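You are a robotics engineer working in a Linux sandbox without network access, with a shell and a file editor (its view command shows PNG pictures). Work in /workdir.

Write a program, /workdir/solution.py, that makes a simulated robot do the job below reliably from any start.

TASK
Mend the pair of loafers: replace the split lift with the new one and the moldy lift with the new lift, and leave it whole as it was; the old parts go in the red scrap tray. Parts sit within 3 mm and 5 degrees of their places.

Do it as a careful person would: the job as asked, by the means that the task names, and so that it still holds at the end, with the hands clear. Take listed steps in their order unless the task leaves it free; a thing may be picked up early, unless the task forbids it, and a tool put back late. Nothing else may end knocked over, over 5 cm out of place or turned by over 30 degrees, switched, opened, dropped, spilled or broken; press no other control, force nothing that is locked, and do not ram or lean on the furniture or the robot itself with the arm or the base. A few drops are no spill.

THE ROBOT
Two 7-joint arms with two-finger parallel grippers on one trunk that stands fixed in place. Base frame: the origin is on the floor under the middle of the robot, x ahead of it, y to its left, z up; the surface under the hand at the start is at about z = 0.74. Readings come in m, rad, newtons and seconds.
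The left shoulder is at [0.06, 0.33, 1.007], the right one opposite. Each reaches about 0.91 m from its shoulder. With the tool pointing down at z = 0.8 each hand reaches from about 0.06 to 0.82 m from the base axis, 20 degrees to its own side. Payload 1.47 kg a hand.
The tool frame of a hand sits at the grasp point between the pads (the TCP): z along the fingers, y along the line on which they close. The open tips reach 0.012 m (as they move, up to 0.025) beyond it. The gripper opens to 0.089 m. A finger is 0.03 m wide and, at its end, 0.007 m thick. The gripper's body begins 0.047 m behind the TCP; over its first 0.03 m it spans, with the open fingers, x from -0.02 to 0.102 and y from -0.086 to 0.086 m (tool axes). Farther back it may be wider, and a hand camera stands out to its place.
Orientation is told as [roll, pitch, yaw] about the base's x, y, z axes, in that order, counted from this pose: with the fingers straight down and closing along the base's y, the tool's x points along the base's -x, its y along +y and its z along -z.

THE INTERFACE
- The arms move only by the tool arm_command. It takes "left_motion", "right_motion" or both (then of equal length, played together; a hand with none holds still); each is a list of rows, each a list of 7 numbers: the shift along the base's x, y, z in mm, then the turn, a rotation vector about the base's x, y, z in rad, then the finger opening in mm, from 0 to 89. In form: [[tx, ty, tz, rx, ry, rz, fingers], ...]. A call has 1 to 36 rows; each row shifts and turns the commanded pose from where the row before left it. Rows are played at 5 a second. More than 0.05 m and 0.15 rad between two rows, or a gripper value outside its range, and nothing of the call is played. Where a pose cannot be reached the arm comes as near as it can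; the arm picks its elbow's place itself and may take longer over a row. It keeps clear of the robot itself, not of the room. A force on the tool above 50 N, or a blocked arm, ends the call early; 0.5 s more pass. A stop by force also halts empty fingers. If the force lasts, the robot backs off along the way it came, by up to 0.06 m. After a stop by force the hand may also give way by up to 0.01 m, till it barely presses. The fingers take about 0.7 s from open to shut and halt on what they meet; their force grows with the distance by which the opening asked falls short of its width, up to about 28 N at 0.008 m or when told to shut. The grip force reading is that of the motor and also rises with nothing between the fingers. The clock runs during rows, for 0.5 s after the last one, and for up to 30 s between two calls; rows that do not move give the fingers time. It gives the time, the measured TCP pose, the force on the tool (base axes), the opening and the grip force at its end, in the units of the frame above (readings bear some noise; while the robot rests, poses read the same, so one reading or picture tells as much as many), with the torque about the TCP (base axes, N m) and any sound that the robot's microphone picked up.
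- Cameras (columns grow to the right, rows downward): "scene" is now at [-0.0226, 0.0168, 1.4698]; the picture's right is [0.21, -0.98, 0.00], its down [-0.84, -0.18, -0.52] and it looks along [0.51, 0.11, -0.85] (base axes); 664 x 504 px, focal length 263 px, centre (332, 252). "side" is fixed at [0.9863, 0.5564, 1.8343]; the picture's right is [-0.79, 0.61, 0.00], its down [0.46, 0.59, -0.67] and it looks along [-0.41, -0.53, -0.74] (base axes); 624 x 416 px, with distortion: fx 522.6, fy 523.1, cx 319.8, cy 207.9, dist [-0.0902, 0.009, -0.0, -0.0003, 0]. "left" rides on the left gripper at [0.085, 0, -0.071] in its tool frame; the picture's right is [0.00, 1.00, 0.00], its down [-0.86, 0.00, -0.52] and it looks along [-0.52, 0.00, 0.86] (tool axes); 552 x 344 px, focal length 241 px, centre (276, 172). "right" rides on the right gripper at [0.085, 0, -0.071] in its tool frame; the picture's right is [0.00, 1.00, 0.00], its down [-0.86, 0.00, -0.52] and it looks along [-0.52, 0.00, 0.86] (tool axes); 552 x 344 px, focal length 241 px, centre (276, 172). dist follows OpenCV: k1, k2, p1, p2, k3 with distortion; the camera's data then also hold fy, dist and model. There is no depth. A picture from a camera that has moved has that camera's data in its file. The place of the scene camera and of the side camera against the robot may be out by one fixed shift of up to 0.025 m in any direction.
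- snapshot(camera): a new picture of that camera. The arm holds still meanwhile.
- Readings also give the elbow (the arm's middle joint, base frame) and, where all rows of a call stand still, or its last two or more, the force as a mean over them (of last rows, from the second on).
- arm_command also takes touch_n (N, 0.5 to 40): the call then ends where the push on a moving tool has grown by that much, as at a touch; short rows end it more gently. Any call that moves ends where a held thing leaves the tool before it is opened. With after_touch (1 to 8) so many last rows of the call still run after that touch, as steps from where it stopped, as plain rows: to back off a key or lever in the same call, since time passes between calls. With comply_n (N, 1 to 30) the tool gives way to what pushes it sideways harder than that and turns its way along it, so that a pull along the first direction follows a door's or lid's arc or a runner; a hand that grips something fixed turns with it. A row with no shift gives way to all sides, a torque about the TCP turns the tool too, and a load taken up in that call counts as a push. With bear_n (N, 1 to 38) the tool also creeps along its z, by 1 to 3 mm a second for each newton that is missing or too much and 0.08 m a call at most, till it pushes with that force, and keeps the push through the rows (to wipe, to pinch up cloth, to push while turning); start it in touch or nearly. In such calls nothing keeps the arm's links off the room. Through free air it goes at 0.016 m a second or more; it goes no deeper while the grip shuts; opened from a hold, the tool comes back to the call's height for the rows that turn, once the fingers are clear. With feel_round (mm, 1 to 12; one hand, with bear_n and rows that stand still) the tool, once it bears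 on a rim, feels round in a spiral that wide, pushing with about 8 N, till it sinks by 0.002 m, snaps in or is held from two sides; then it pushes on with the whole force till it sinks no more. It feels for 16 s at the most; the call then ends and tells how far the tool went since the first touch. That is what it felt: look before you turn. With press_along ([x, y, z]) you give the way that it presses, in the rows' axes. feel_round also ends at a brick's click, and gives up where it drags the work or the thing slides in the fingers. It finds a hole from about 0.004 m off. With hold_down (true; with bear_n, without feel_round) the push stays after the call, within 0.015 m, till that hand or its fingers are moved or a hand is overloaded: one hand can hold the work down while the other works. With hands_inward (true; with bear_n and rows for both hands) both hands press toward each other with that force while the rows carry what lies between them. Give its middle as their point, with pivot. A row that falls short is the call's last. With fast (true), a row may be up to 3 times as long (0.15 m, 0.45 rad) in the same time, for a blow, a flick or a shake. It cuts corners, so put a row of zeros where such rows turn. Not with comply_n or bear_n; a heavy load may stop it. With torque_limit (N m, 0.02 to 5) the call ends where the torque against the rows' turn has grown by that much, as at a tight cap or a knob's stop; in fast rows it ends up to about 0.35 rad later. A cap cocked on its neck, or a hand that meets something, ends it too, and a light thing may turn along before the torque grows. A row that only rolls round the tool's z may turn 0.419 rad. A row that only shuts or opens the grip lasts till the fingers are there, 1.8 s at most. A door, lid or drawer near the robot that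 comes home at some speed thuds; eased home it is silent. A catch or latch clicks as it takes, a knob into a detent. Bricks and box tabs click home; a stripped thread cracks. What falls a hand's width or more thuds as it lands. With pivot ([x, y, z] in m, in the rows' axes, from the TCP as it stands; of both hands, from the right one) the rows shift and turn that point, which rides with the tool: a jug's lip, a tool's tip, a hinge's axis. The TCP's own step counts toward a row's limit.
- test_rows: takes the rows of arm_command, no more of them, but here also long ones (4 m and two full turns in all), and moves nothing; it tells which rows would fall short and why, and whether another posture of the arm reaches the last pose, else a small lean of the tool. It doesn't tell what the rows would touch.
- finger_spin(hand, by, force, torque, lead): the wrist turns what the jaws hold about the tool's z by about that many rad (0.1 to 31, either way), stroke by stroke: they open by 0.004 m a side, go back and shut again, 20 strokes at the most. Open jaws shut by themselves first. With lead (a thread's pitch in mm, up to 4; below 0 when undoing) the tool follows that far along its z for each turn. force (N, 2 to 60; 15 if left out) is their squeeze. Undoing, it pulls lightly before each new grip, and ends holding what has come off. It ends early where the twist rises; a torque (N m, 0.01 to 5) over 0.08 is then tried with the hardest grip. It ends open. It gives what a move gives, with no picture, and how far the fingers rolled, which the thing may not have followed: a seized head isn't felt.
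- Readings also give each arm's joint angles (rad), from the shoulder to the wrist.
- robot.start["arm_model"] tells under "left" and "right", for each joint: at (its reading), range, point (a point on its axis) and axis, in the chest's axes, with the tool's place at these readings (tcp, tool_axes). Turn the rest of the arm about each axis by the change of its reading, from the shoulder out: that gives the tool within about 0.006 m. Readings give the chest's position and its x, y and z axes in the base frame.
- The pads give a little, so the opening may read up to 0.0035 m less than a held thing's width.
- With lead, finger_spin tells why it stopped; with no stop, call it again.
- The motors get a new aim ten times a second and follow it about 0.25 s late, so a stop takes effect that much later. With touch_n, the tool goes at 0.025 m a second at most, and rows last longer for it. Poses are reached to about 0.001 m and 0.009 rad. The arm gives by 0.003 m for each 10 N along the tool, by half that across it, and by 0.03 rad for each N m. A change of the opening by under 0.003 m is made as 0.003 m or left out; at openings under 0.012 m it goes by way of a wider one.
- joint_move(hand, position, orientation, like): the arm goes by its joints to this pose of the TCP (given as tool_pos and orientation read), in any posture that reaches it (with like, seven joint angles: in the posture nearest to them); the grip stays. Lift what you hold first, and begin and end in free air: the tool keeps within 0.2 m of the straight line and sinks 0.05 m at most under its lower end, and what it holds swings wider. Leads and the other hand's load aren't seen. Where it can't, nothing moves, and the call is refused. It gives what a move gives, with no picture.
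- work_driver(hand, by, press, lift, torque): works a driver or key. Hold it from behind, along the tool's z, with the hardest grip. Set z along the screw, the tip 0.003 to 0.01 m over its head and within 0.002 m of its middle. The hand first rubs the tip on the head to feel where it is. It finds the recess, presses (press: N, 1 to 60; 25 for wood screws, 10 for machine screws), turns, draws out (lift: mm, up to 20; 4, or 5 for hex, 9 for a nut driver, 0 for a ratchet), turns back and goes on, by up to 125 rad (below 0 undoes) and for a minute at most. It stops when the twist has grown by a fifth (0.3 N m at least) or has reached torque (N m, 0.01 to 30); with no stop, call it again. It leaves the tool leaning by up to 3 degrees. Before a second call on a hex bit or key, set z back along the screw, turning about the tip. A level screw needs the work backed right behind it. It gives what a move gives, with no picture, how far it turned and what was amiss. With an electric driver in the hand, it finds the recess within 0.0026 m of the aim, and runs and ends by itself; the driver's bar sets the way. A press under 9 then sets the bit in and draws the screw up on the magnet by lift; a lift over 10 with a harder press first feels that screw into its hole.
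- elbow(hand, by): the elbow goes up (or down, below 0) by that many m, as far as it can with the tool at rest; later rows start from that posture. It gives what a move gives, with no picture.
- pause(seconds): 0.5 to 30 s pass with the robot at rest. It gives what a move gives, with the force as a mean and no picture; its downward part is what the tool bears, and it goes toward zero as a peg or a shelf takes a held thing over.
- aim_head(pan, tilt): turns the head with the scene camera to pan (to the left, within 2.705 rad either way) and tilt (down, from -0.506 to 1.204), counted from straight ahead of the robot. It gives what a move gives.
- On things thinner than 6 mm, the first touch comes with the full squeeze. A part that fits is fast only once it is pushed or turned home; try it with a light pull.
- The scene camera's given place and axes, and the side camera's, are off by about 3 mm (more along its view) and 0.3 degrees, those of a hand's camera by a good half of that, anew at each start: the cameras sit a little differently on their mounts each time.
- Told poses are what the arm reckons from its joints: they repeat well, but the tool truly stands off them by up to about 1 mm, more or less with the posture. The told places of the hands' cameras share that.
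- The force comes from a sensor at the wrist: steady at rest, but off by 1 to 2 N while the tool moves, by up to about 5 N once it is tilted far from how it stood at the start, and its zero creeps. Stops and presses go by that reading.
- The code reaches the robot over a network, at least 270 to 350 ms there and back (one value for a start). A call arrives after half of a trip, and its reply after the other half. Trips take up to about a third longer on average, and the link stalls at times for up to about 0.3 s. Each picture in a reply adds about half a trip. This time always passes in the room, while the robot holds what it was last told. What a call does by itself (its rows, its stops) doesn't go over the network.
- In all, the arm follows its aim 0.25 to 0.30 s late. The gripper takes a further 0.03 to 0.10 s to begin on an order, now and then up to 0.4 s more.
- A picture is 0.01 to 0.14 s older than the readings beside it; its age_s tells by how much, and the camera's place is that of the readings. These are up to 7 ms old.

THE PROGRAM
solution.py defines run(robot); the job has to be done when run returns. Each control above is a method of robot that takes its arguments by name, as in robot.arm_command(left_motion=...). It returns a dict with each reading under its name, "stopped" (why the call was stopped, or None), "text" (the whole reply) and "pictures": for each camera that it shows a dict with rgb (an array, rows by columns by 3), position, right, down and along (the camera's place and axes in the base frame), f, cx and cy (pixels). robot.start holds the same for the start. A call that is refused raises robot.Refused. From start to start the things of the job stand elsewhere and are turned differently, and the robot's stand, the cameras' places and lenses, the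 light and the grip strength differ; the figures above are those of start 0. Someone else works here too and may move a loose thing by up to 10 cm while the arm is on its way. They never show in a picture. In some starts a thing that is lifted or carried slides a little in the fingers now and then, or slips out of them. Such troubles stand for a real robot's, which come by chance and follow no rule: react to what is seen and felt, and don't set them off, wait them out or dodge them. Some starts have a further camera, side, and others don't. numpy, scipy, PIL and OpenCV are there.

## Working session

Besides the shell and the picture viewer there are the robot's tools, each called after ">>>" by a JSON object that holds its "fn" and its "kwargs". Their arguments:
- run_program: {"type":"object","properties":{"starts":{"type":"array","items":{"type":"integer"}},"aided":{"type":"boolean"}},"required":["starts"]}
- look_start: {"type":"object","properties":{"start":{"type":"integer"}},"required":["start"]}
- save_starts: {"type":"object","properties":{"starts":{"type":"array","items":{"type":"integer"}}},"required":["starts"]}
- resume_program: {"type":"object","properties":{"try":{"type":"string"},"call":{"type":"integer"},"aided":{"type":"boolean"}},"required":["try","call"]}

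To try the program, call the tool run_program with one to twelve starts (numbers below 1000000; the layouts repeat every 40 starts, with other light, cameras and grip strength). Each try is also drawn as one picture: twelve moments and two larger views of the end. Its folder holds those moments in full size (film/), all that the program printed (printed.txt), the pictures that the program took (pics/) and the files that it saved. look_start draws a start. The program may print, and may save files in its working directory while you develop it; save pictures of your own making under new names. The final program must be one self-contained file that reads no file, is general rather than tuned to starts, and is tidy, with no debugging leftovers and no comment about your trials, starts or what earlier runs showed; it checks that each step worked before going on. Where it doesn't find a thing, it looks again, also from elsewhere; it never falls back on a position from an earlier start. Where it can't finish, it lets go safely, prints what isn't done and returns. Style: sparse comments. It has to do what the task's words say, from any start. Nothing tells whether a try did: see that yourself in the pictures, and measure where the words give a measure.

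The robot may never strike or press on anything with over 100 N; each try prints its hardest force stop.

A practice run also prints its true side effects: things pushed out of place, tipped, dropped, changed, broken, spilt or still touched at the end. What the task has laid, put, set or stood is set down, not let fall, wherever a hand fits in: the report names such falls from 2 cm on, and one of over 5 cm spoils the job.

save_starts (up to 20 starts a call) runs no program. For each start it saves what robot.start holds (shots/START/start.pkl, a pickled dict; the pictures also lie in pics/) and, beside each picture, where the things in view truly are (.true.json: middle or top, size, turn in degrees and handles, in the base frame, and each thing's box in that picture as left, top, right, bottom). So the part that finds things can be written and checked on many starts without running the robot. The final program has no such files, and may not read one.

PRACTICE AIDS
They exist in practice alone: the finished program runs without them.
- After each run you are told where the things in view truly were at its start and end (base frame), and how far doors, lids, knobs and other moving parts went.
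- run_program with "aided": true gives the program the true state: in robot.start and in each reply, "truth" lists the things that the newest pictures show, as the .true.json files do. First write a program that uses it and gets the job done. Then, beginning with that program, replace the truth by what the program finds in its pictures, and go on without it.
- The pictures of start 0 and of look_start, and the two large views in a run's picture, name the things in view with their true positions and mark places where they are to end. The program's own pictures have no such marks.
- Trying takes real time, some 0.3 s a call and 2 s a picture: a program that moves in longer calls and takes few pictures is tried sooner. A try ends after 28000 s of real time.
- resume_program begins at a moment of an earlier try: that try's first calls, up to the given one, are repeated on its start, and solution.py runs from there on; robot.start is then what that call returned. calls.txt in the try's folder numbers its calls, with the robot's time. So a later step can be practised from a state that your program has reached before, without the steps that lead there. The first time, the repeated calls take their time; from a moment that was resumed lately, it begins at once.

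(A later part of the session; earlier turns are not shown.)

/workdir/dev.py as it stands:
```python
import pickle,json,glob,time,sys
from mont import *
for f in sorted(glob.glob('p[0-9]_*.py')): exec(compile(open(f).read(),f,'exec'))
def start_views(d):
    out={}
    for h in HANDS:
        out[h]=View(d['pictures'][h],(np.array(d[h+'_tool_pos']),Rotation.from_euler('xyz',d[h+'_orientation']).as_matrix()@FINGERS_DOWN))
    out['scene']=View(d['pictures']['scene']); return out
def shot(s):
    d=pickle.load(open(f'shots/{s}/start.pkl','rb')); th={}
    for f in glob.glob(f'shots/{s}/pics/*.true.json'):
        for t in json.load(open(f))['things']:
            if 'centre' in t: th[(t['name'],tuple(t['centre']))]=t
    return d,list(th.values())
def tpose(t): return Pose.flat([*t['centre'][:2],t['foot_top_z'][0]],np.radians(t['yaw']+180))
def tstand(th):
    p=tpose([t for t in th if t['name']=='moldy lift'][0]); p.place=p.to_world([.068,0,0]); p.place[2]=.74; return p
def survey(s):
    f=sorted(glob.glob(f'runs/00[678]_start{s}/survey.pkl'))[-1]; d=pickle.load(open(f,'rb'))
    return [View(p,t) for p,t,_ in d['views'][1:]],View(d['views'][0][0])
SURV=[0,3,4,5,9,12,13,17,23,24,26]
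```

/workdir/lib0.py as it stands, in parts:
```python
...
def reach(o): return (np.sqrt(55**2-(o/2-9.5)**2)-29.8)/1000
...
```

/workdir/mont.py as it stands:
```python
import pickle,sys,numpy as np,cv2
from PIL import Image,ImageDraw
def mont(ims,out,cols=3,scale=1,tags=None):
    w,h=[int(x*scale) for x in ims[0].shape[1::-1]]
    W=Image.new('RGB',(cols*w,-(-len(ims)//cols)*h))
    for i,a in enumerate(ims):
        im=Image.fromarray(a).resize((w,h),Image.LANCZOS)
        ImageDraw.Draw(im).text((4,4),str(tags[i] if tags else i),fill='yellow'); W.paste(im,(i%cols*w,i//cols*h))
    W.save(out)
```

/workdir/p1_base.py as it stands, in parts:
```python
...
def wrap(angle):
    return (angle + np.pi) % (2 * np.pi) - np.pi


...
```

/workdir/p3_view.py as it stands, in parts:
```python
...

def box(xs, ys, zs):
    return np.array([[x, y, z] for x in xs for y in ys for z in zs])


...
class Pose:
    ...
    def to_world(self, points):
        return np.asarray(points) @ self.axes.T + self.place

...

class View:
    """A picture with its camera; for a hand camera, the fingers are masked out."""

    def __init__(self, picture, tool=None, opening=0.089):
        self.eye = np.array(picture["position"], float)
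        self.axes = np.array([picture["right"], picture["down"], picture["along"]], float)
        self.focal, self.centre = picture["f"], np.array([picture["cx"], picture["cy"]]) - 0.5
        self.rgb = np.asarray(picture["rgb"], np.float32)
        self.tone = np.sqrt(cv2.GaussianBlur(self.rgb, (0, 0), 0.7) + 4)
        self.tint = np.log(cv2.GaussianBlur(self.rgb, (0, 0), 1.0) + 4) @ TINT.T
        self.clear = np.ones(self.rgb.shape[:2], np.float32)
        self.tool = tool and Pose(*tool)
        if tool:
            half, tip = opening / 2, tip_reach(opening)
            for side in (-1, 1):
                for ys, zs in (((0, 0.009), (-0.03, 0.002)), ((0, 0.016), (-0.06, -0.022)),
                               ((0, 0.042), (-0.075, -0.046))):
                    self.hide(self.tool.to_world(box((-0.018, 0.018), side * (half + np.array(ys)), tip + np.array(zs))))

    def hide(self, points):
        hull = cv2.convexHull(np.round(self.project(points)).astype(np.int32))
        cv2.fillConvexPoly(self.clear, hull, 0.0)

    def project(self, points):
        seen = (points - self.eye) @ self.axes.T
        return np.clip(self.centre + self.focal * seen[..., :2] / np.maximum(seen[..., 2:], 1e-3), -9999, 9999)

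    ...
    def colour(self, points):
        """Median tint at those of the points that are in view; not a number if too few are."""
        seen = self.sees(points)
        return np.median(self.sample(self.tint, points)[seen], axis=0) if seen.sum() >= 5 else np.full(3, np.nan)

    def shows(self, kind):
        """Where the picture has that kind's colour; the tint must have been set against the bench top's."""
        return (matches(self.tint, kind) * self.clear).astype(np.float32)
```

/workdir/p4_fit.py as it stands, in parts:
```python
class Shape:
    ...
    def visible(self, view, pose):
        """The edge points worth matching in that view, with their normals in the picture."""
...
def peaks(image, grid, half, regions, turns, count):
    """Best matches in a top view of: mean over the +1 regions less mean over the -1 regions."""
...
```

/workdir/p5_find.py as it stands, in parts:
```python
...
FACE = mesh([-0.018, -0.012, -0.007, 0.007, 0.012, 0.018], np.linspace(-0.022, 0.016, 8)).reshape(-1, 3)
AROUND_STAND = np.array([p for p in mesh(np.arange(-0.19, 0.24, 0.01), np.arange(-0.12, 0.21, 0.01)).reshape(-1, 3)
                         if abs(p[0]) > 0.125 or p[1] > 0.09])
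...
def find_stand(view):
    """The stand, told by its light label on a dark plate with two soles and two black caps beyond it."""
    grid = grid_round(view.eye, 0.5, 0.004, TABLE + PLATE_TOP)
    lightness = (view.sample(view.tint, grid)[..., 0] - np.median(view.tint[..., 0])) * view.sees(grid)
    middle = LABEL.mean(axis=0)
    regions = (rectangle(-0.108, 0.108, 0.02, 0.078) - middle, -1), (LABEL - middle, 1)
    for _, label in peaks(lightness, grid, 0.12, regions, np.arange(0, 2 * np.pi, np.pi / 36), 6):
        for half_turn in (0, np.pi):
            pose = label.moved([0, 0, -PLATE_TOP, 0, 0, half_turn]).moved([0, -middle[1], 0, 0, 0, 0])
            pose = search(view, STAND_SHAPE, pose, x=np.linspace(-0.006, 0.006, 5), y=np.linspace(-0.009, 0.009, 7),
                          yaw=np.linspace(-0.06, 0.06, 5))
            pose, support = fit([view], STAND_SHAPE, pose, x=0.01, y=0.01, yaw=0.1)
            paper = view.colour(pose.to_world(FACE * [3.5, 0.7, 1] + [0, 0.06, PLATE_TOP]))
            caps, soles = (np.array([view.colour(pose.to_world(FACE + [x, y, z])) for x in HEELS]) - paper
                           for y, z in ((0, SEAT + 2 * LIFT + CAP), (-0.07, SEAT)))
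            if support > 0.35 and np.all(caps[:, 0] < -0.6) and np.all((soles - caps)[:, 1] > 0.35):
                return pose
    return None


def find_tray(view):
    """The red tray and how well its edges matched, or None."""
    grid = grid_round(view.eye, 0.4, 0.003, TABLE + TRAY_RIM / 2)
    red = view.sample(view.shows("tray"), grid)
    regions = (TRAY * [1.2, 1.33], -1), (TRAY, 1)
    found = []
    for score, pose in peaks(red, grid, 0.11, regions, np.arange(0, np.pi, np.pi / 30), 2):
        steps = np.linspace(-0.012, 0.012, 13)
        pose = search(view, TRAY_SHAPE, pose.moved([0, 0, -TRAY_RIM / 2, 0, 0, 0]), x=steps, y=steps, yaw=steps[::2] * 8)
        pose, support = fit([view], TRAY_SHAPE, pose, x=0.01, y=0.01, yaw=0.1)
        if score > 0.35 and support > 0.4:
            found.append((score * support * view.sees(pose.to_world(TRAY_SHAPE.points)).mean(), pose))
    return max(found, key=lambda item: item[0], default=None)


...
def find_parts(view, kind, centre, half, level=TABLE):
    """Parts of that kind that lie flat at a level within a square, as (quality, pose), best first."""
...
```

View /workdir/v/a.png

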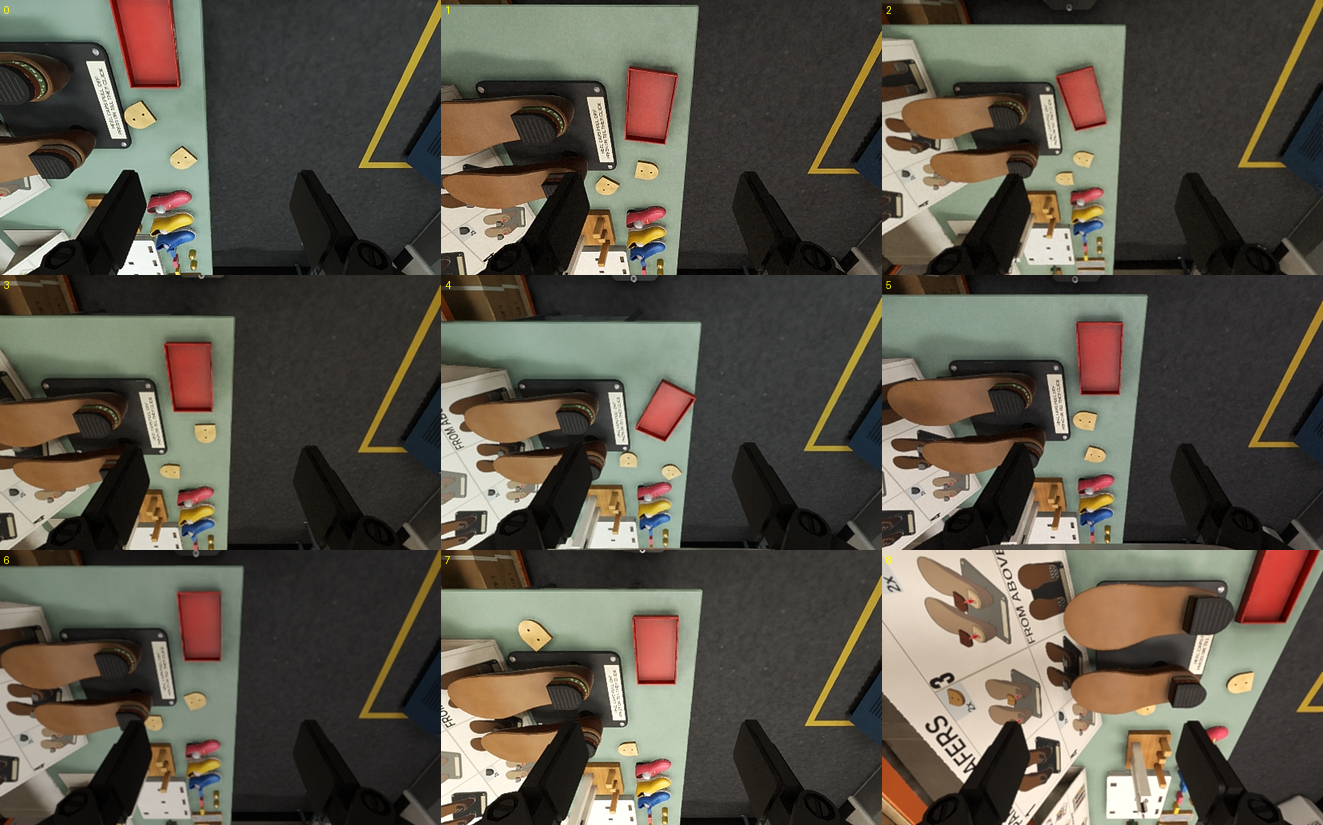

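```bash
cd /workdir && sed -i 's/if support > 0.35 and np.all(caps\[:, 0\] < -0.6) and np.all((soles - caps)\[:, 1\] > 0.35):/if support > 0.55 and np.all(caps[:, 0] < -0.85) and np.all((soles - caps)[:, 1] > 0.45):/' p5_find.py
cat > t.py <<'E'
from dev import *
np.set_printoptions(precision=2,suppress=True)
log=pickle.load(open('runs/010_start0/log.pkl','rb')); S=tstand(shot(0)[1])
for i,(tag,p,t,o,tr) in enumerate(log[:24]):
    v=View(p,t,o)
    print(i,tag,v.colour(S.to_world(FACE*[3.5,.2,1]+[0,.071,.011])),v.colour(S.to_world(FACE*[1,.3,1]+[-.03,.1,0])),np.round(np.log(v.rgb.mean()),2))
for s in (0,24):
  S=tstand(shot(s)[1])
  for v in survey(s)[0]: print(s,v.colour(S.to_world(FACE*[3.5,.2,1]+[0,.071,.011])),v.colour(S.to_world(FACE*[1,.3,1]+[-.03,.1,0])),np.round(np.log(v.rgb.mean()),2))
E
python t.py 2>&1 | grep -v Warn
```

```text
0 above [5.42 2.31 0.02] [5.08 2.1  0.09] 4.45
1 held [5.44 2.31 0.02] [5.13 2.11 0.08] 4.46
2 lifted [5.44 2.3  0.02] [5.13 2.11 0.08] 4.48
3 before [5.46 2.33 0.03] [4.76 1.99 0.14] 4.73
4 set [5.48 2.32 0.03] [4.81 2.   0.14] 4.73
5 released [5.42 2.32 0.03] [4.82 2.01 0.14] 4.75
6 above [5.47 2.29 0.03] [5.17 2.13 0.08] 4.55
7 held [5.4  2.29 0.02] [5.08 2.1  0.09] 4.4
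8 lifted [5.41 2.3  0.02] [5.1  2.1  0.08] 4.46
9 before [5.41 2.33 0.03] [4.79 2.01 0.13] 4.71
10 set [5.36 2.33 0.03] [4.82 2.01 0.13] 4.75
11 released [5.41 2.34 0.04] [4.88 2.03 0.14] 4.75
12 above [5.44 2.31 0.02] [5.12 2.11 0.08] 4.5
13 held [5.51 2.25 0.03] [5.2  2.14 0.09] 4.53
14 lifted [5.44 2.3  0.02] [5.12 2.11 0.08] 4.48
15 before [5.44 2.23 0.03] [nan nan nan] 4.6
16 set [5.29 2.28 0.03] [nan nan nan] 4.5
17 released [5.46 2.25 0.04] [ 3.09  3.28 -0.71] 4.6
18 above [nan nan nan] [nan nan nan] 4.69
19 held [nan nan nan] [nan nan nan] 4.67
20 lifted [nan nan nan] [nan nan nan] 4.67
21 before [5.42 2.3  0.02] [5.12 2.11 0.08] 4.48
22 set [5.46 2.3  0.03] [5.14 2.12 0.09] 4.48
23 released [5.44 2.31 0.02] [5.13 2.11 0.08] 4.52
0 [5.36 2.25 0.03] [5.15 2.12 0.09] 4.42
0 [5.09 2.11 0.03] [5.15 2.12 0.09] 4.43
0 [5.21 2.22 0.02] [5.03 2.07 0.09] 4.41
0 [5.23 2.2  0.03] [5.1  2.09 0.1 ] 4.53
0 [5.45 2.22 0.03] [5.15 2.13 0.12] 4.85
0 [5.34 2.25 0.04] [5.15 2.12 0.1 ] 4.67
24 [5.32 2.55 0.07] [5.08 2.67 0.02] 4.39
24 [5.3  2.57 0.05] [5.03 2.65 0.03] 4.34
24 [5.29 2.56 0.05] [5.   2.64 0.03] 4.41
24 [5.3  2.56 0.06] [5.03 2.65 0.04] 4.46
24 [5.27 2.6  0.05] [4.92 2.62 0.05] 4.67
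24 [5.26 2.6  0.04] [5.   2.64 0.04] 4.57
```

```bash
cd /workdir && cat > t.py <<'E'
from dev import *
np.set_printoptions(precision=1,suppress=True)
t0=time.time()
for s in SURV:
    d,th=shot(s); S=tstand(th)
    try: vs,_=survey(s)
    except: continue
    ref=vs[2].colour(S.to_world(AROUND_STAND))
    news=[tpose(t) for t in th if t['name']=='new lift']; T=tpose([t for t in th if 'tray' in t['name']][0])
    o=f'{s:2d}'; o2='   tray'
    for v in vs:
        v.tint-=ref.astype(np.float32)
        for q,p in find_parts(v,'new lift',S.place,.33):
            n=min(news,key=lambda n:np.linalg.norm(n.place-p.place)); e=1000*np.linalg.norm(n.place-p.place)
            o+=f' {q:.2f}'+(f'({e:.0f},{np.degrees(wrap(p.yaw-n.yaw)):.0f})' if e<20 else 'FALSE')
        for k in ('heel cap','brown lift','moldy lift','split lift'):
            for q,p in find_parts(v,k,S.place,.33):
                if q>.25: o+=f' [{k[:4]} {q:.2f}]'
        o+=' |'
        r=find_tray(v)
        o2+=' -' if r is None else f' {r[0]:.2f}({1000*np.linalg.norm(r[1].place-T.place):.0f},{np.degrees(wrap(2*(r[1].yaw-T.yaw))/2):.1f})'
    print(o); print(o2)
print(time.time()-t0)
E
python t.py 2>&1 | grep -v Warn
```

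```text
 0 0.96(1,0) 0.33FALSE 0.25FALSE 0.21FALSE 0.11FALSE [heel 0.50] [heel 0.31] [brow 0.31] [spli 0.50] | 0.81(3,0) 0.23FALSE 0.18FALSE 0.14(12,90) 0.13FALSE [heel 0.33] [heel 0.29] [spli 0.31] | 0.87(3,0) 0.30FALSE 0.25FALSE 0.24FALSE 0.18(11,-79) [heel 0.42] [heel 0.36] [spli 0.43] [spli 0.38] [spli 0.26] | 0.76(3,-0) 0.25FALSE 0.21FALSE 0.16FALSE [heel 0.36] [heel 0.28] [heel 0.27] [spli 0.25] | 0.81(2,-0) 0.36FALSE 0.36FALSE 0.26FALSE 0.15FALSE [heel 0.48] [heel 0.38] [heel 0.36] [spli 0.50] | 0.62(3,1) 0.39FALSE 0.35FALSE 0.28FALSE 0.21FALSE [heel 0.48] [heel 0.42] [heel 0.35] [heel 0.33] [brow 0.32] [brow 0.31] [spli 0.41] [spli 0.37] [spli 0.27] |
   tray 0.48(3,-0.2) 0.46(5,-0.7) 0.49(4,0.4) 0.71(3,-0.4) - -
 3 0.90(4,0) 0.24FALSE 0.22FALSE 0.16FALSE 0.13FALSE [heel 0.54] [heel 0.44] [heel 0.36] [heel 0.35] [brow 0.32] [brow 0.29] [spli 0.36] [spli 0.33] [spli 0.31] | 0.83(3,1) 0.20FALSE 0.10FALSE [heel 0.60] [heel 0.52] [heel 0.35] [brow 0.38] [brow 0.33] [spli 0.37] [spli 0.31] [spli 0.29] [spli 0.25] | 0.93(3,-0) 0.80(2,1) 0.20FALSE 0.19FALSE [heel 0.59] [heel 0.38] [heel 0.38] [heel 0.29] [brow 0.36] [brow 0.31] [spli 0.58] [spli 0.39] [spli 0.34] | 0.91(2,1) 0.73(3,-0) 0.20FALSE 0.18FALSE 0.11FALSE [heel 0.51] [heel 0.26] [heel 0.26] [heel 0.25] [brow 0.34] [spli 0.40] [spli 0.26] | 0.88(2,-0) 0.83(2,-0) 0.30FALSE 0.27FALSE 0.24FALSE [heel 0.39] [heel 0.34] [heel 0.32] [heel 0.31] [spli 0.47] [spli 0.26] | 0.90(3,-0) 0.26FALSE 0.20FALSE 0.19(4,-90) 0.10FALSE [heel 0.42] [heel 0.38] [heel 0.32] [heel 0.31] [brow 0.27] [brow 0.26] [spli 0.30] |
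   tray 0.35(3,-0.1) 0.50(3,-0.1) 0.43(3,0.2) 0.49(5,0.3) 0.20(43,90.0) -
 4 0.97(2,-0) 0.34FALSE 0.23FALSE 0.18FALSE 0.14FALSE [heel 0.34] [heel 0.29] [brow 0.30] | 0.91(3,0) 0.24FALSE 0.20FALSE 0.18FALSE [heel 0.32] [heel 0.27] [spli 0.32] [spli 0.28] [spli 0.26] | 0.80(3,1) 0.35(6,90) 0.30FALSE 0.19FALSE 0.16FALSE [heel 0.39] [heel 0.37] [heel 0.33] [heel 0.28] [brow 0.26] [spli 0.44] [spli 0.26] | 0.75(3,-2) 0.40FALSE 0.37FALSE 0.25FALSE [heel 0.33] [heel 0.30] [heel 0.30] [brow 0.40] [spli 0.36] [spli 0.31] [spli 0.26] | 0.90(2,1) 0.39FALSE 0.26FALSE 0.18(5,168) 0.14FALSE [heel 0.37] [heel 0.36] [heel 0.32] [spli 0.32] | 0.83(2,0) 0.42FALSE 0.37FALSE 0.28FALSE 0.14FALSE [heel 0.45] [heel 0.41] [heel 0.36] [heel 0.30] [heel 0.26] [spli 0.36] [spli 0.33] |
   tray 0.46(1,0.0) 0.42(2,0.2) 0.41(3,0.2) - - 0.12(4,1.2)
 5 0.22FALSE [heel 0.41] [heel 0.28] [brow 0.29] [brow 0.29] [spli 0.34] [spli 0.31] [spli 0.30] [spli 0.28] [spli 0.27] | [heel 0.31] [brow 0.40] [brow 0.32] | 0.81(1,-1) 0.70(0,-3) 0.22FALSE 0.19FALSE 0.12FALSE [heel 0.48] [heel 0.32] [heel 0.32] [brow 0.35] [brow 0.32] [spli 0.32] | 0.92(1,-0) 0.82(1,-1) 0.49FALSE 0.26FALSE 0.18FALSE [heel 0.39] [heel 0.27] [brow 0.39] [brow 0.28] | 0.91(2,0) 0.91(1,1) 0.22FALSE 0.17FALSE 0.13FALSE [heel 0.48] [heel 0.36] [heel 0.35] [heel 0.31] [brow 0.26] [spli 0.35] | 0.90(1,-0) 0.82(0,0) 0.43FALSE 0.21FALSE 0.16FALSE [heel 0.43] [heel 0.37] [heel 0.26] [brow 0.26] [brow 0.26] [spli 0.33] [spli 0.31] |
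   tray 0.44(3,0.4) 0.42(4,0.4) 0.53(4,0.6) 0.46(3,0.3) 0.34(1,0.3) 0.41(0,0.6)
 9 0.86(3,1) 0.20FALSE 0.19FALSE 0.18FALSE 0.16FALSE [heel 0.57] [heel 0.43] [heel 0.29] [brow 0.32] [brow 0.29] [spli 0.35] [spli 0.32] [spli 0.27] [spli 0.27] | 0.57(3,0) 0.17FALSE [heel 0.33] [heel 0.28] [spli 0.28] | 0.92(2,0) 0.86(2,-0) 0.19FALSE 0.17FALSE 0.16FALSE [heel 0.61] [heel 0.40] [heel 0.39] [brow 0.35] [spli 0.35] [spli 0.27] [spli 0.25] | 0.80(1,1) 0.73(2,0) 0.24FALSE 0.21FALSE 0.17FALSE [heel 0.32] [heel 0.28] [spli 0.26] | 0.93(2,1) 0.89(2,0) 0.39FALSE 0.27FALSE 0.26FALSE [heel 0.44] [heel 0.41] [heel 0.35] [spli 0.34] | 0.91(3,-0) 0.82(3,0) 0.30FALSE 0.30FALSE 0.21FALSE [heel 0.33] [spli 0.36] [spli 0.36] |
   tray 0.33(3,0.1) 0.46(4,-0.1) 0.46(2,1.4) 0.36(3,-0.1) - -
12 0.86(0,-0) 0.32FALSE 0.28FALSE 0.23FALSE [heel 0.55] [heel 0.29] [spli 0.45] [spli 0.32] [spli 0.27] | 0.80(5,2) 0.35FALSE 0.20FALSE 0.17FALSE 0.17FALSE [heel 0.32] [heel 0.30] | 0.33(8,-90) 0.31FALSE 0.20FALSE 0.18(6,-89) 0.12FALSE [heel 0.51] [heel 0.47] [heel 0.34] [heel 0.28] [brow 0.27] [mold 0.38] [spli 0.30] | 0.76(3,0) 0.28FALSE 0.25FALSE 0.22FALSE 0.21FALSE [heel 0.36] [heel 0.35] [heel 0.27] [mold 0.27] [spli 0.38] | 0.67(2,0) 0.35FALSE 0.34FALSE 0.23FALSE 0.22FALSE [heel 0.41] [heel 0.35] [spli 0.29] [spli 0.28] | 0.85(1,1) 0.34FALSE 0.31FALSE 0.29FALSE 0.24FALSE [heel 0.47] [heel 0.33] [heel 0.32] [spli 0.30] [spli 0.26] |
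   tray - 0.49(5,-2.2) 0.69(5,-0.2) 0.54(3,-0.6) 0.13(50,-1.8) 0.30(4,-0.1)
13 0.34FALSE 0.30FALSE 0.26(12,-90) 0.14FALSE [heel 0.56] [brow 0.31] [spli 0.35] [spli 0.30] [spli 0.30] | 0.72(3,0) 0.49(4,-2) 0.43FALSE 0.24FALSE 0.16FALSE [heel 0.49] [heel 0.45] [heel 0.36] [heel 0.34] [heel 0.30] [brow 0.27] [spli 0.41] [spli 0.33] [spli 0.32] | 0.89(2,0) 0.87(3,-1) 0.26FALSE 0.22FALSE [heel 0.63] [heel 0.52] [heel 0.35] [heel 0.33] [brow 0.32] [spli 0.39] [spli 0.39] [spli 0.36] | 0.85(3,0) 0.46FALSE 0.44FALSE 0.26FALSE [heel 0.40] [heel 0.38] [heel 0.35] [spli 0.50] [spli 0.26] | 0.73(2,0) 0.56(3,-1) 0.37FALSE 0.24FALSE 0.19FALSE [heel 0.37] [spli 0.47] [spli 0.39] | 0.93(2,-0) 0.34(4,0) 0.21FALSE 0.18FALSE [heel 0.56] [heel 0.43] [heel 0.30] [spli 0.42] [spli 0.40] [spli 0.30] |
   tray 0.47(6,0.0) 0.43(6,0.4) 0.43(5,-0.1) 0.19(2,0.7) - 0.13(29,-89.3)
17 0.85(3,-2) 0.83(4,-0) 0.35FALSE 0.22FALSE 0.20FALSE [heel 0.41] [heel 0.39] [heel 0.35] [brow 0.29] [brow 0.29] [spli 0.36] [spli 0.35] [spli 0.33] [spli 0.28] | 0.74(3,-0) [heel 0.31] | 0.85(3,-1) 0.71(3,-0) 0.33FALSE 0.29FALSE [heel 0.43] [heel 0.38] [heel 0.28] [brow 0.34] [brow 0.32] [brow 0.28] [spli 0.34] [spli 0.29] | 0.80(2,1) 0.75(3,-1) 0.37FALSE 0.27FALSE 0.18FALSE [heel 0.33] [spli 0.39] [spli 0.27] | 0.91(2,1) 0.83(3,-1) 0.37FALSE 0.31FALSE 0.20FALSE [heel 0.39] [heel 0.30] [heel 0.30] [heel 0.29] [spli 0.41] | 0.82(3,0) 0.72(4,0) 0.35FALSE 0.20FALSE 0.16FALSE [heel 0.38] [heel 0.35] [brow 0.34] [brow 0.29] [spli 0.39] [spli 0.29] [spli 0.27] |
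   tray 0.26(5,0.2) 0.45(6,0.1) 0.43(2,0.0) 0.19(0,0.2) 0.28(1,-1.1) 0.34(3,0.0)
23 0.76(2,-2) 0.44(3,0) 0.27FALSE 0.25FALSE 0.20FALSE [heel 0.48] [heel 0.40] [heel 0.33] [brow 0.31] [brow 0.31] [brow 0.27] [spli 0.33] | 0.63(1,-1) [heel 0.30] [heel 0.27] [spli 0.31] [spli 0.29] | 0.85(3,-0) 0.59(2,1) 0.31FALSE 0.26FALSE [heel 0.49] [heel 0.44] [heel 0.30] [spli 0.39] [spli 0.31] [spli 0.25] | 0.60(3,1) 0.58(3,-1) 0.30FALSE 0.29FALSE 0.20FALSE [heel 0.32] [heel 0.29] [heel 0.28] [spli 0.36] [spli 0.25] | 0.79(4,-0) 0.43(2,1) 0.34FALSE 0.33FALSE 0.25FALSE [heel 0.37] [heel 0.29] [heel 0.27] [spli 0.40] [spli 0.27] | 0.74(3,1) 0.66(2,-0) 0.33FALSE 0.23FALSE 0.20FALSE [heel 0.43] [spli 0.40] [spli 0.35] |
   tray 0.57(1,-0.3) 0.49(7,-0.7) 0.21(7,1.4) - - -
24 0.23(8,-90) 0.20FALSE 0.14FALSE 0.12FALSE [heel 0.54] [brow 0.32] [spli 0.40] [spli 0.38] | 0.85(1,1) 0.84(2,0) [heel 0.34] [heel 0.31] [spli 0.42] [spli 0.34] | 0.92(1,-1) 0.67(1,-0) 0.44FALSE 0.26FALSE 0.18FALSE [heel 0.45] [heel 0.40] [heel 0.27] [spli 0.39] [spli 0.35] [spli 0.28] [spli 0.26] | 0.83(1,0) 0.71(1,1) 0.16FALSE 0.15FALSE [heel 0.36] [heel 0.33] [heel 0.25] [spli 0.29] [spli 0.27] | 0.85(1,-1) 0.38FALSE 0.37FALSE 0.18FALSE [heel 0.50] [heel 0.38] [heel 0.36] [brow 0.29] [brow 0.26] [spli 0.49] [spli 0.27] | 0.87(1,0) 0.84(1,0) 0.32FALSE 0.25FALSE 0.21FALSE [heel 0.49] [heel 0.48] [heel 0.33] [brow 0.39] [brow 0.35] [brow 0.31] [spli 0.41] [spli 0.33] |
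   tray 0.47(1,0.0) 0.46(5,-0.2) 0.43(2,-0.1) 0.66(2,-0.7) - -
26 0.88(0,1) 0.35FALSE 0.31FALSE 0.19FALSE [heel 0.47] [heel 0.25] [spli 0.31] [spli 0.29] [spli 0.26] | 0.40(2,-1) 0.32FALSE 0.21FALSE 0.11FALSE [heel 0.51] [heel 0.34] [heel 0.30] [spli 0.42] [spli 0.34] [spli 0.31] | 0.69(1,-1) 0.21FALSE [heel 0.51] [heel 0.35] [heel 0.34] [spli 0.37] [spli 0.34] [spli 0.34] [spli 0.32] | 0.72(1,1) 0.44FALSE 0.31FALSE 0.23FALSE 0.21FALSE [heel 0.33] [spli 0.26] [spli 0.26] | 0.90(1,0) 0.36FALSE 0.23FALSE 0.23FALSE 0.20FALSE [heel 0.50] [heel 0.41] [heel 0.30] [heel 0.28] [spli 0.31] | 0.79(2,1) 0.41FALSE 0.28FALSE 0.20FALSE 0.19FALSE [heel 0.49] [heel 0.43] [heel 0.25] [spli 0.32] [spli 0.31] [spli 0.26] |
   tray 0.49(3,0.3) 0.39(4,-0.3) 0.44(3,0.3) 0.13(34,-0.3) - 0.16(30,-88.7)
78.36858344078064
```

```bash
cd /workdir && cat >> dev.py <<'E'
def overlay(v,items,centre=None,half=70,k=3):
    im=cv2.resize(v.rgb.astype(np.uint8),None,fx=k,fy=k,interpolation=cv2.INTER_CUBIC)
    for (shape,pose),col in zip(items,[(0,255,255),(255,255,0),(255,0,255),(0,255,0)]*5):
        for u in v.project(pose.to_world(shape.visible(v,pose)[0])): cv2.circle(im,tuple(np.round((u+.5)*k-.5).astype(int).tolist()),1,col,-1)
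    c=(v.project(items[0][1].place if centre is None else centre)*k).astype(int); h=half*k
    im=cv2.copyMakeBorder(im,2*h,2*h,2*h,2*h,0); c=np.clip(c,-h,[552*k+h,344*k+h])+2*h
    return im[c[1]-h:c[1]+h,c[0]-h:c[0]+h]
E
cat > t.py <<'E'
from dev import *
ims=[]
for s,i in ((0,1),(0,2),(13,0),(13,1),(12,1),(17,1),(23,1),(24,1)):
    d,th=shot(s); S=tstand(th); vs,_=survey(s); v=vs[i]
    v.tint-=vs[2].colour(S.to_world(AROUND_STAND))
    ims.append(overlay(v,[(TRAY_SHAPE,find_tray(v)[1])],half=72))
mont(ims,'v/a.png',4)
E
python t.py 2>&1 | grep -v Warn
```

```text
(no output)
```

View /workdir/v/a.png

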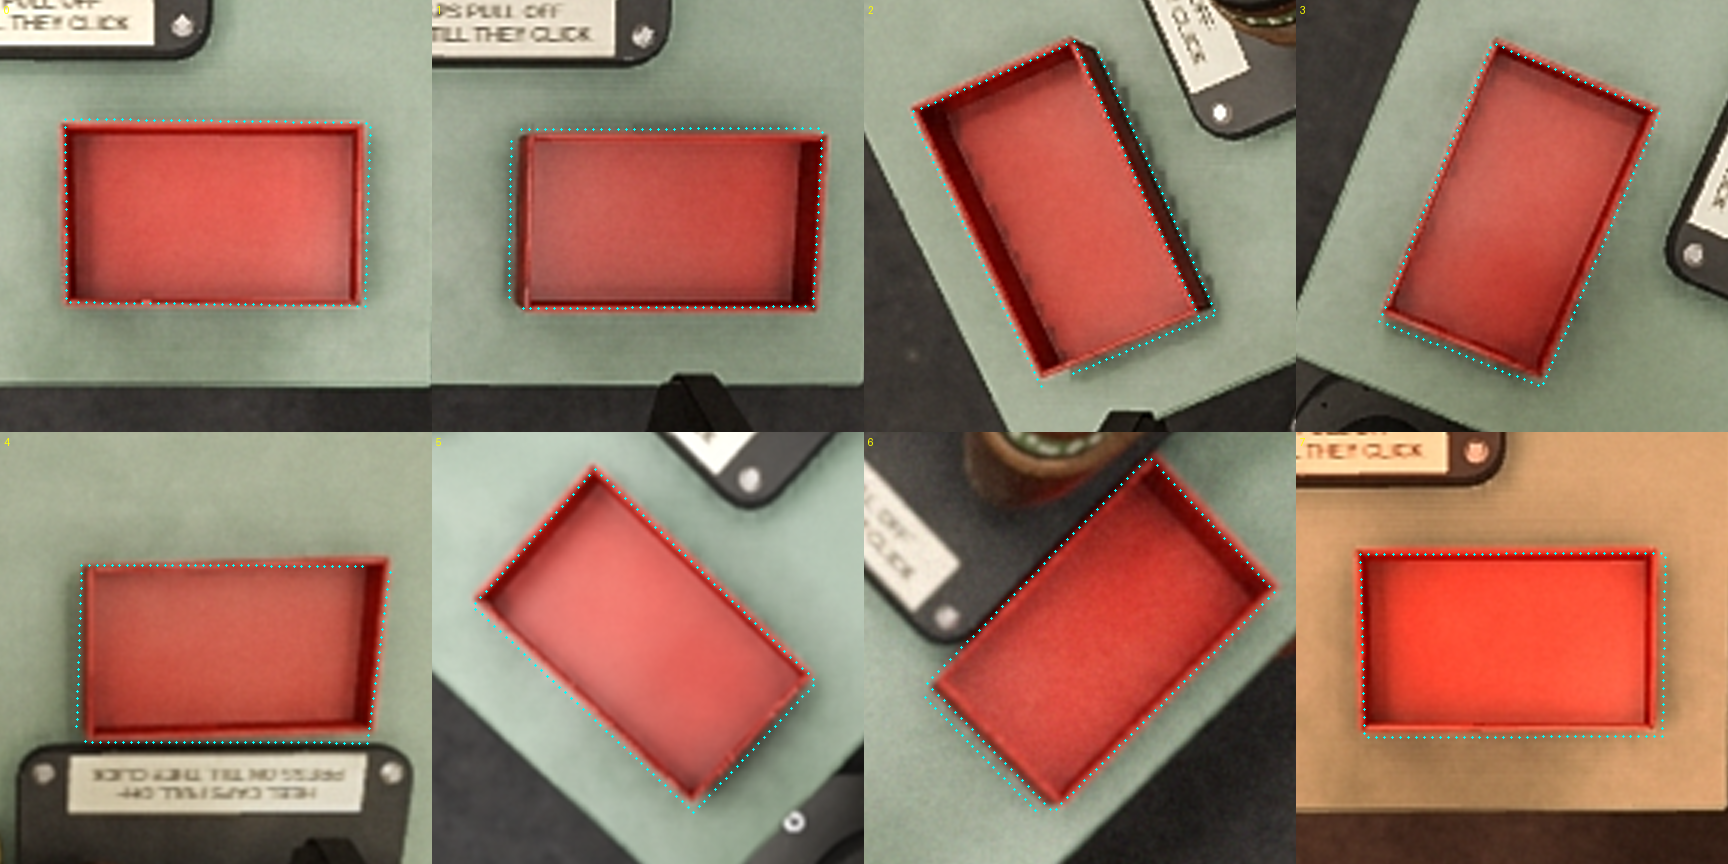

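```bash
cd /workdir && cat > p1_base.py <<'E'
"""Re-heel a pair of loafers: swap the bad lift of each heel for a new one and scrap the old ones."""
import copy

import cv2
import numpy as np
from scipy import ndimage
from scipy.spatial.transform import Rotation

UP = np.array([0.0, 0.0, 1.0])
FINGERS_DOWN = np.diag([-1.0, 1.0, -1.0])
HANDS = ("left", "right")
FREEDOMS = ("x", "y", "z", "pitch", "roll", "yaw")
TABLE = 0.74
LENS = np.array([0.085, 0.0, -0.071])
STRETCH = 0.638

# A tint is lightness, warmth and greenness of the log colour; the ranges are counted from the bench top's tint.
TINT = np.array([[1 / 3, 1 / 3, 1 / 3], [1.133, 0.133, -0.867], [-0.5, 1.0, -0.5]], np.float32)
COLOURS = {
    "bench": ((-0.9, 0.2), (-0.25, 0.15), (-0.04, 0.12)),
    "dark": ((-4.0, -0.7), (-2.0, 0.0), (-0.25, 0.1)),
    "tray": ((-2.5, 0.2), (0.1, 2.5), (-1.5, -0.26)),
    "heel cap": ((-4.0, -0.65), (-2.0, -0.1), (-0.25, 0.06)),
    "brown lift": ((-2.0, -0.2), (0.3, 1.5), (-0.33, -0.05)),
    "new lift": ((-0.8, 0.5), (0.17, 1.1), (-0.08, 0.18)),
    "moldy lift": ((-1.5, -0.1), (-0.4, 0.4), (0.06, 0.5)),
    "split lift": ((-1.6, -0.15), (-0.4, 0.3), (-0.2, 0.0)),
}


class Trouble(Exception):
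    """A step that could not be completed."""


class Slipped(Trouble):
    """The part has left the fingers."""


def wrap(angle):
    return (angle + np.pi) % (2 * np.pi) - np.pi


def turn(vector):
    return Rotation.from_rotvec(vector).as_matrix()


def about_z(angle):
    c, s = np.cos(angle), np.sin(angle)
    return np.array([[c, -s, 0.0], [s, c, 0.0], [0.0, 0.0, 1.0]])


def box(xs, ys, zs):
    return np.array([[x, y, z] for x in xs for y in ys for z in zs])


def mesh(xs, ys, z=0.0):
    x, y = np.meshgrid(xs, ys)
    return np.stack([x, y, np.full_like(x, z)], axis=-1)


def prism(outline, *levels):
    return np.array([[x, y, z] for z in levels for x, y in outline])


def tip_reach(opening):
    """How far the fingertips stand beyond the TCP; the fingers swing on 55 mm links."""
    return np.sqrt(0.055 ** 2 - (opening / 2 - 0.0095) ** 2) - 0.0298


class Pose:
    """A place and axes: of a thing (the middle of its underside) or of the tool."""

    def __init__(self, place, axes):
        self.place, self.axes = np.array(place, float), axes

    @classmethod
    def flat(cls, place, yaw):
        return cls(place, about_z(yaw))

    @classmethod
    def hand(cls, place, yaw, lean=0.0):
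        """Fingers down, leaning about the closing line; a positive lean raises the camera."""
        return cls(place, about_z(yaw) @ FINGERS_DOWN @ turn([0.0, lean, 0.0]))

    @property
    def yaw(self):
        return np.arctan2(-self.axes[0, 1], self.axes[1, 1])

    @property
    def lean(self):
        return np.arctan2(self.axes[2, 0], -self.axes[2, 2])

    def to_world(self, points):
        return np.asarray(points) @ self.axes.T + self.place

    def to_local(self, points):
        return (np.asarray(points) - self.place) @ self.axes

    def __matmul__(self, other):
        return Pose(self.to_world(other.place), self.axes @ other.axes)

    def inverse(self):
        return Pose(-self.place @ self.axes, self.axes.T)

    def moved(self, by):
        """Shifted and turned along and about its own axes."""
        return Pose(self.to_world(by[:3]), self.axes @ turn(by[3:]))

    def shifted(self, by):
        return Pose(self.place + by, self.axes)

    def at_height(self, z):
        return Pose([*self.place[:2], z], self.axes)

    def distance(self, other):
        return np.linalg.norm((self.place - other.place)[:2])


class Chain:
    """Kinematics of one arm, with the elbow kept above the line from shoulder to wrist."""

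    def __init__(self, model, origin, axes):
        self.at = np.array(model["at"])
        self.range = np.array(model["range"])
        self.points = np.array(model["point"]) @ axes + origin
        self.axes = np.array(model["axis"]) @ axes
        self.axes /= np.linalg.norm(self.axes, axis=1, keepdims=True)
        self.tool = Pose(np.array(model["tcp"]) @ axes + origin,
                         Rotation.from_matrix((np.array(model["tool_axes"]) @ axes).T).as_matrix())
        self.shoulder = self.points[0]
        self.sense = np.sign(self.axes[0, 2])
        self.room = max(self.sprawl(self.at) - 0.015, 0.47)

    def forward(self, joints):
        link = Pose(np.zeros(3), np.eye(3))
        points, axes = [], []
        for point, axis, step in zip(self.points, self.axes, turn(self.axes * (joints - self.at)[:, None])):
            points.append(link.to_world(point))
            axes.append(link.axes @ axis)
            link = link @ Pose(point - step @ point, step)
        return link @ self.tool, np.array(points), np.array(axes)

    def sprawl(self, joints):
        """How far the elbow's housing stands out to the side; beyond its first place there may be furniture."""
        _, points, axes = self.forward(joints)
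        return -self.sense * points[3, 1] + 0.11 * abs(axes[3, 1]) + 0.045 * np.sqrt(max(0, 1 - axes[3, 1] ** 2))

    def bearing(self, place):
        return np.arctan2(place[1] - self.shoulder[1], place[0] - self.shoulder[0])

    def stretch(self, pose):
        """Distance from the shoulder to the wrist's bend."""
        x, y, z = pose.to_local(self.shoulder)
        return np.hypot(z + 0.247, np.hypot(x, y) - 0.076)

    def drawn_in(self, pose):
        """The pose, brought as much nearer to the shoulder as is needed to reach it."""
        inward = -about_z(self.bearing(pose.place))[:, 0]
        for _ in range(200):
            if self.stretch(pose) <= STRETCH:
                break
            pose = pose.shifted(0.001 * inward)
        return pose

    def solve(self, pose):
        """Joint angles for a pose, or None where it is not comfortably in reach."""
        if not 0.17 < self.stretch(pose) <= STRETCH:
            return None
        joints = np.array([self.sense * self.bearing(pose.to_world([0, 0, -0.247])), 0.3, 0, 1.7, 0, 1.4, 0])
        joints[6] = self.sense * wrap(self.forward(joints)[0].yaw - pose.yaw)
        free = [0, 1, 3, 4, 5, 6]
        for _ in range(60):
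            tool, points, spins = self.forward(joints)
            miss = np.r_[pose.place - tool.place, 0.3 * Rotation.from_matrix(pose.axes @ tool.axes.T).as_rotvec()]
            if np.linalg.norm(miss) < 1e-3:
                joints[6] = wrap(joints[6])
                inside = np.all((joints > self.range[:, 0] + 0.05) & (joints < self.range[:, 1] - 0.05))
                easy = abs(joints[6]) < 2.75 and abs(joints[4]) < 1.2 and self.sprawl(joints) < self.room
                return joints if inside and easy else None
            jac = np.c_[np.cross(spins, tool.place - points), 0.3 * spins].T[:, free]
            step = jac.T @ np.linalg.solve(jac @ jac.T + 1e-4 * np.eye(6), miss)
            joints[free] += step * min(1.0, 0.4 / np.abs(step).max())
        return None
E
cat > p2_arm.py <<'E'


class Arm:
    """One arm: keeps track of the commanded pose and turns goals into rows."""

    def __init__(self, robot, name):
        self.robot, self.name = robot, name
        self.state = robot.start
        self.chain = Chain(self.state["arm_model"][name], np.array(self.state["chest position"]),
                           np.array(self.state["chest axes"]))
        self.aim = self.tool
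        self.aperture = 0.089
        self.holding = False
        self.sounds = []
        self.bench_tint = None
        self.lens_error = 0.0

    def read(self, what):
        return np.array(self.state[f"{self.name}_{what}"])

    @property
    def tool(self):
        return Pose(self.read("tool_pos"), Rotation.from_euler("xyz", self.read("orientation")).as_matrix() @ FINGERS_DOWN)

    @property
    def opening(self):
        return float(self.read("opening"))

    def look(self):
        view = View(self.robot.snapshot(camera=self.name)["pictures"][self.name], self.tool, self.opening)
        view.eye -= self.lens_error * self.tool.axes[:, 1]
        if self.bench_tint is not None:
            view.tint -= self.bench_tint
        return view

    def reaches(self, pose):
        """Whether the hand can work at that pose and come straight down to it."""
        return all(self.chain.solve(pose.shifted(rise * UP)) is not None for rise in (0.1, 0.0))

    def play(self, poses, **options):
        """Pass through the poses, one row each. Returns why the arm stopped early, or None."""
        for first in range(0, len(poses), 36):
            origin, rows = self.aim, []
            for pose in poses[first:first + 36]:
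                spin = Rotation.from_matrix(pose.axes @ self.aim.axes.T).as_rotvec()
                rows.append([*(1000 * (pose.place - self.aim.place)).tolist(), *spin.tolist(), 1000 * float(self.aperture)])
                self.aim = pose
            self.state = self.robot.arm_command(**{f"{self.name}_motion": rows}, **options)
            self.sounds.append(str(self.state.get("heard")))
            stopped = self.state["stopped"] or ("out of reach" if "out of reach" in self.state["text"] else None)
            if stopped and "on the row's line" in stopped:
                line = self.aim.place - origin.place
                self.aim = origin.shifted(line * ((self.tool.place - origin.place) @ line) / max(line @ line, 1e-12))
            elif stopped:
                self.aim = self.tool
            if self.holding and self.opening < 0.045:
                self.holding = False
                raise Slipped(f"a part slipped out of the {self.name} hand")
            if stopped:
                return stopped
        return None

    def shift(self, by, step=0.02, **options):
        count = max(1, int(np.ceil(np.linalg.norm(by) / step)))
        return self.play([self.aim.shifted(by * (k + 1) / count) for k in range(count)], **options)

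    def lower(self, z, force, step=0.005):
        """Go straight down to a height or a touch. Returns how far above that height the tool ends."""
        self.shift((z - self.aim.place[2]) * UP, step, touch_n=force)
        return self.tool.place[2] - z

    def settle(self):
        """Stand still for a moment and return the mean force on the tool."""
        self.play([self.aim] * 3)
        return self.read("force")

    def fingers(self, aperture):
        self.aperture = aperture
        self.play([self.aim] * 4)
        return self.opening

    def route(self, start, goal):
        """Eased poses from one to another, turning the way that keeps the last joint within its range."""
        twists = [wrap(pose.yaw - self.chain.bearing(pose.to_world([0, 0, -0.247])) - np.pi) for pose in (start, goal)]
        swing = twists[1] - twists[0] + self.chain.bearing(goal.place) - self.chain.bearing(start.place)
        span = np.r_[goal.place - start.place, swing + wrap(goal.yaw - start.yaw - swing), goal.lean - start.lean]
        count = int(np.ceil(max(np.linalg.norm(span[:3]) / 0.032, np.linalg.norm(span[3:]) / 0.13, 0.1))) + 1
        speed = np.r_[0.5, np.ones(count - 2), 0.5]
        steps = np.r_[start.place, start.yaw, start.lean] + np.outer(np.cumsum(speed) / speed.sum(), span)
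        return [self.chain.drawn_in(Pose.hand(step[:3], *step[3:])) for step in steps]

    def go(self, goal):
        stopped = self.play(self.route(self.aim, goal))
        if stopped:
            raise Trouble(f"the {self.name} arm stopped on its way: {stopped}")

    def viewpoint(self, eye, target):
        """A pose that brings the camera near the eye point, with the target in plain view above the fingers."""
        options = []
        inward = -about_z(self.chain.bearing(eye))[:, 0]
        for yaw in np.arange(0, 2 * np.pi, np.pi / 8):
            for lean in (0.0, 0.15, 0.3, 0.45):
                tool = Pose.hand(eye, yaw, lean).moved([*-LENS, 0, 0, 0])
                for back in (0.0, 0.03, -0.03, 0.06, -0.06, 0.1, -0.1, 0.15, 0.2):
                    sight = target - eye - back * inward
                    askew = np.arccos(np.clip(sight @ tool.axes @ [-0.42, 0.0, 0.907] / np.linalg.norm(sight), -1, 1))
                    cost = abs(back) / 0.03 + (askew / 0.25) ** 2 + 0.7 * abs(wrap(yaw - self.aim.yaw))
                    options.append((cost, tool.shifted(back * inward)))
        options.sort(key=lambda option: option[0])
        return next((tool for _, tool in options if self.chain.solve(tool) is not None), self.aim)

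    def jump(self, joints):
        tool = self.chain.forward(joints)[0]
        angles = Rotation.from_matrix(tool.axes @ FINGERS_DOWN).as_euler("xyz")
        self.state = self.robot.joint_move(hand=self.name, position=tool.place.tolist(), orientation=angles.tolist(),
                                           like=joints.tolist())
        self.aim = self.tool
        if self.state["stopped"]:
            raise Trouble(f"the {self.name} arm stopped on its way: {self.state['stopped']}")

    def rest(self):
        """Wait high in front of the shoulder, elbow in, out of the other arm's way."""
        self.jump(np.array([0.3, 0.1, 0.0, 0.9, 0.0, 1.1, 0.0]))

    def wake(self):
        """Come over the bench, fingers down and the last joint in the middle of its range."""
        bearing = 0.5 * self.chain.sense
        self.jump(self.chain.solve(Pose.hand(self.chain.shoulder + about_z(bearing) @ [0.5, 0, 0.07], bearing + np.pi)))
E
python - <<'E'
s=open('p3_view.py').read()
a=s.index('def box(xs'); b=s.index('class View')
s=s[:a]+s[b:]
s=s.replace('''    def __init__(self, picture, tool=None, opening=0.089):''','''    def __init__(self, picture, tool, opening):''')
s=s.replace('''    """A picture with its camera; for a hand camera, the fingers are masked out."""''','''    """A hand camera's picture, with the fingers masked out."""''')
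a=s.index('        self.tool = tool and'); b=s.index('    def project')
s=s[:a]+'''        half, tip = opening / 2, tip_reach(opening)
        for side in (-1, 1):
            for ys, zs in (((0, 0.009), (-0.03, 0.002)), ((0, 0.016), (-0.06, -0.022)), ((0, 0.042), (-0.075, -0.046))):
                self.hide(tool.to_world(box((-0.018, 0.018), side * (half + np.array(ys)), tip + np.array(zs))))

    def paint(self, image, points, value):
        cv2.fillConvexPoly(image, cv2.convexHull(np.round(self.project(points)).astype(np.int32)), value)

    def hide(self, points):
        self.paint(self.clear, points, 0.0)

'''+s[b:]
s+='''
    def silhouette(self, kind):
        """The same view with no edges but those round that kind's colour."""
        view = copy.copy(self)
        view.tone = 8 * cv2.GaussianBlur(self.shows(kind), (0, 0), 1.0)[..., None]
        return view
'''
open('p3_view.py','w').write(s)
s=open('p5_find.py').read()
s=s.replace('''    found = []
    for score, pose in peaks(red''','''    view = view.silhouette("tray")
    found = []
    for score, pose in peaks(red''')
open('p5_find.py','w').write(s)
s=open('dev.py').read()
s=s.replace("(np.array(d[h+'_tool_pos']),Rotation.from_euler('xyz',d[h+'_orientation']).as_matrix()@FINGERS_DOWN))","Pose(d[h+'_tool_pos'],Rotation.from_euler('xyz',d[h+'_orientation']).as_matrix()@FINGERS_DOWN),.089)")
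s=s.replace("    out['scene']=View(d['pictures']['scene']); return out","    return out")
s=s.replace("return [View(p,t) for p,t,_ in d['views'][1:]],View(d['views'][0][0])","return [View(p,Pose(*t),.089) for p,t,_ in d['views'][1:]],None")
open('dev.py','w').write(s)
E
cat > t.py <<'E'
from dev import *
for s in SURV:
    d,th=shot(s); S=tstand(th); vs,_=survey(s)
    ref=vs[2].colour(S.to_world(AROUND_STAND)); T=tpose([t for t in th if 'tray' in t['name']][0]); o2=f'{s}  tray'
    for v in vs:
        v.tint-=ref
        r=find_tray(v)
        o2+=' -' if r is None else f' {r[0]:.2f}({1000*np.linalg.norm(r[1].place-T.place):.0f},{np.degrees(wrap(2*(r[1].yaw-T.yaw))/2):.1f})'
    print(o2)
E
python t.py 2>&1 | grep -v Warn
```

```text
0  tray 0.44(3,-0.2) 0.88(3,-0.0) 0.71(3,-0.1) 0.61(4,0.2) - -
3  tray 0.23(2,-0.1) 0.87(2,-0.0) 0.85(2,-0.1) 0.59(3,-0.1) - -
4  tray 0.36(3,0.0) 0.85(2,0.0) 0.71(2,-0.1) - - -
5  tray - 0.89(1,0.1) 0.88(1,0.2) 0.55(2,0.1) 0.38(11,0.3) -
9  tray 0.27(5,0.6) 0.92(2,0.2) 0.88(1,0.2) 0.36(11,0.1) - -
12  tray - 0.77(3,0.8) 0.88(3,-0.1) 0.44(4,0.0) 0.11(3,0.1) 0.21(2,-0.3)
13  tray 0.37(4,0.0) 0.84(3,0.1) 0.73(4,-0.2) 0.14(12,-0.1) - -
17  tray 0.24(6,0.3) 0.84(3,0.5) 0.70(1,0.3) 0.20(11,-0.4) 0.33(4,-0.2) -
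23  tray 0.57(2,-0.5) 0.43(5,0.5) - - - -
24  tray 0.39(1,-0.1) 0.81(0,-0.4) 0.72(1,-0.3) 0.48(3,-0.4) - -
26  tray 0.43(1,0.3) 0.81(1,0.5) 0.71(3,0.1) 0.14(4,0.3) - -
```

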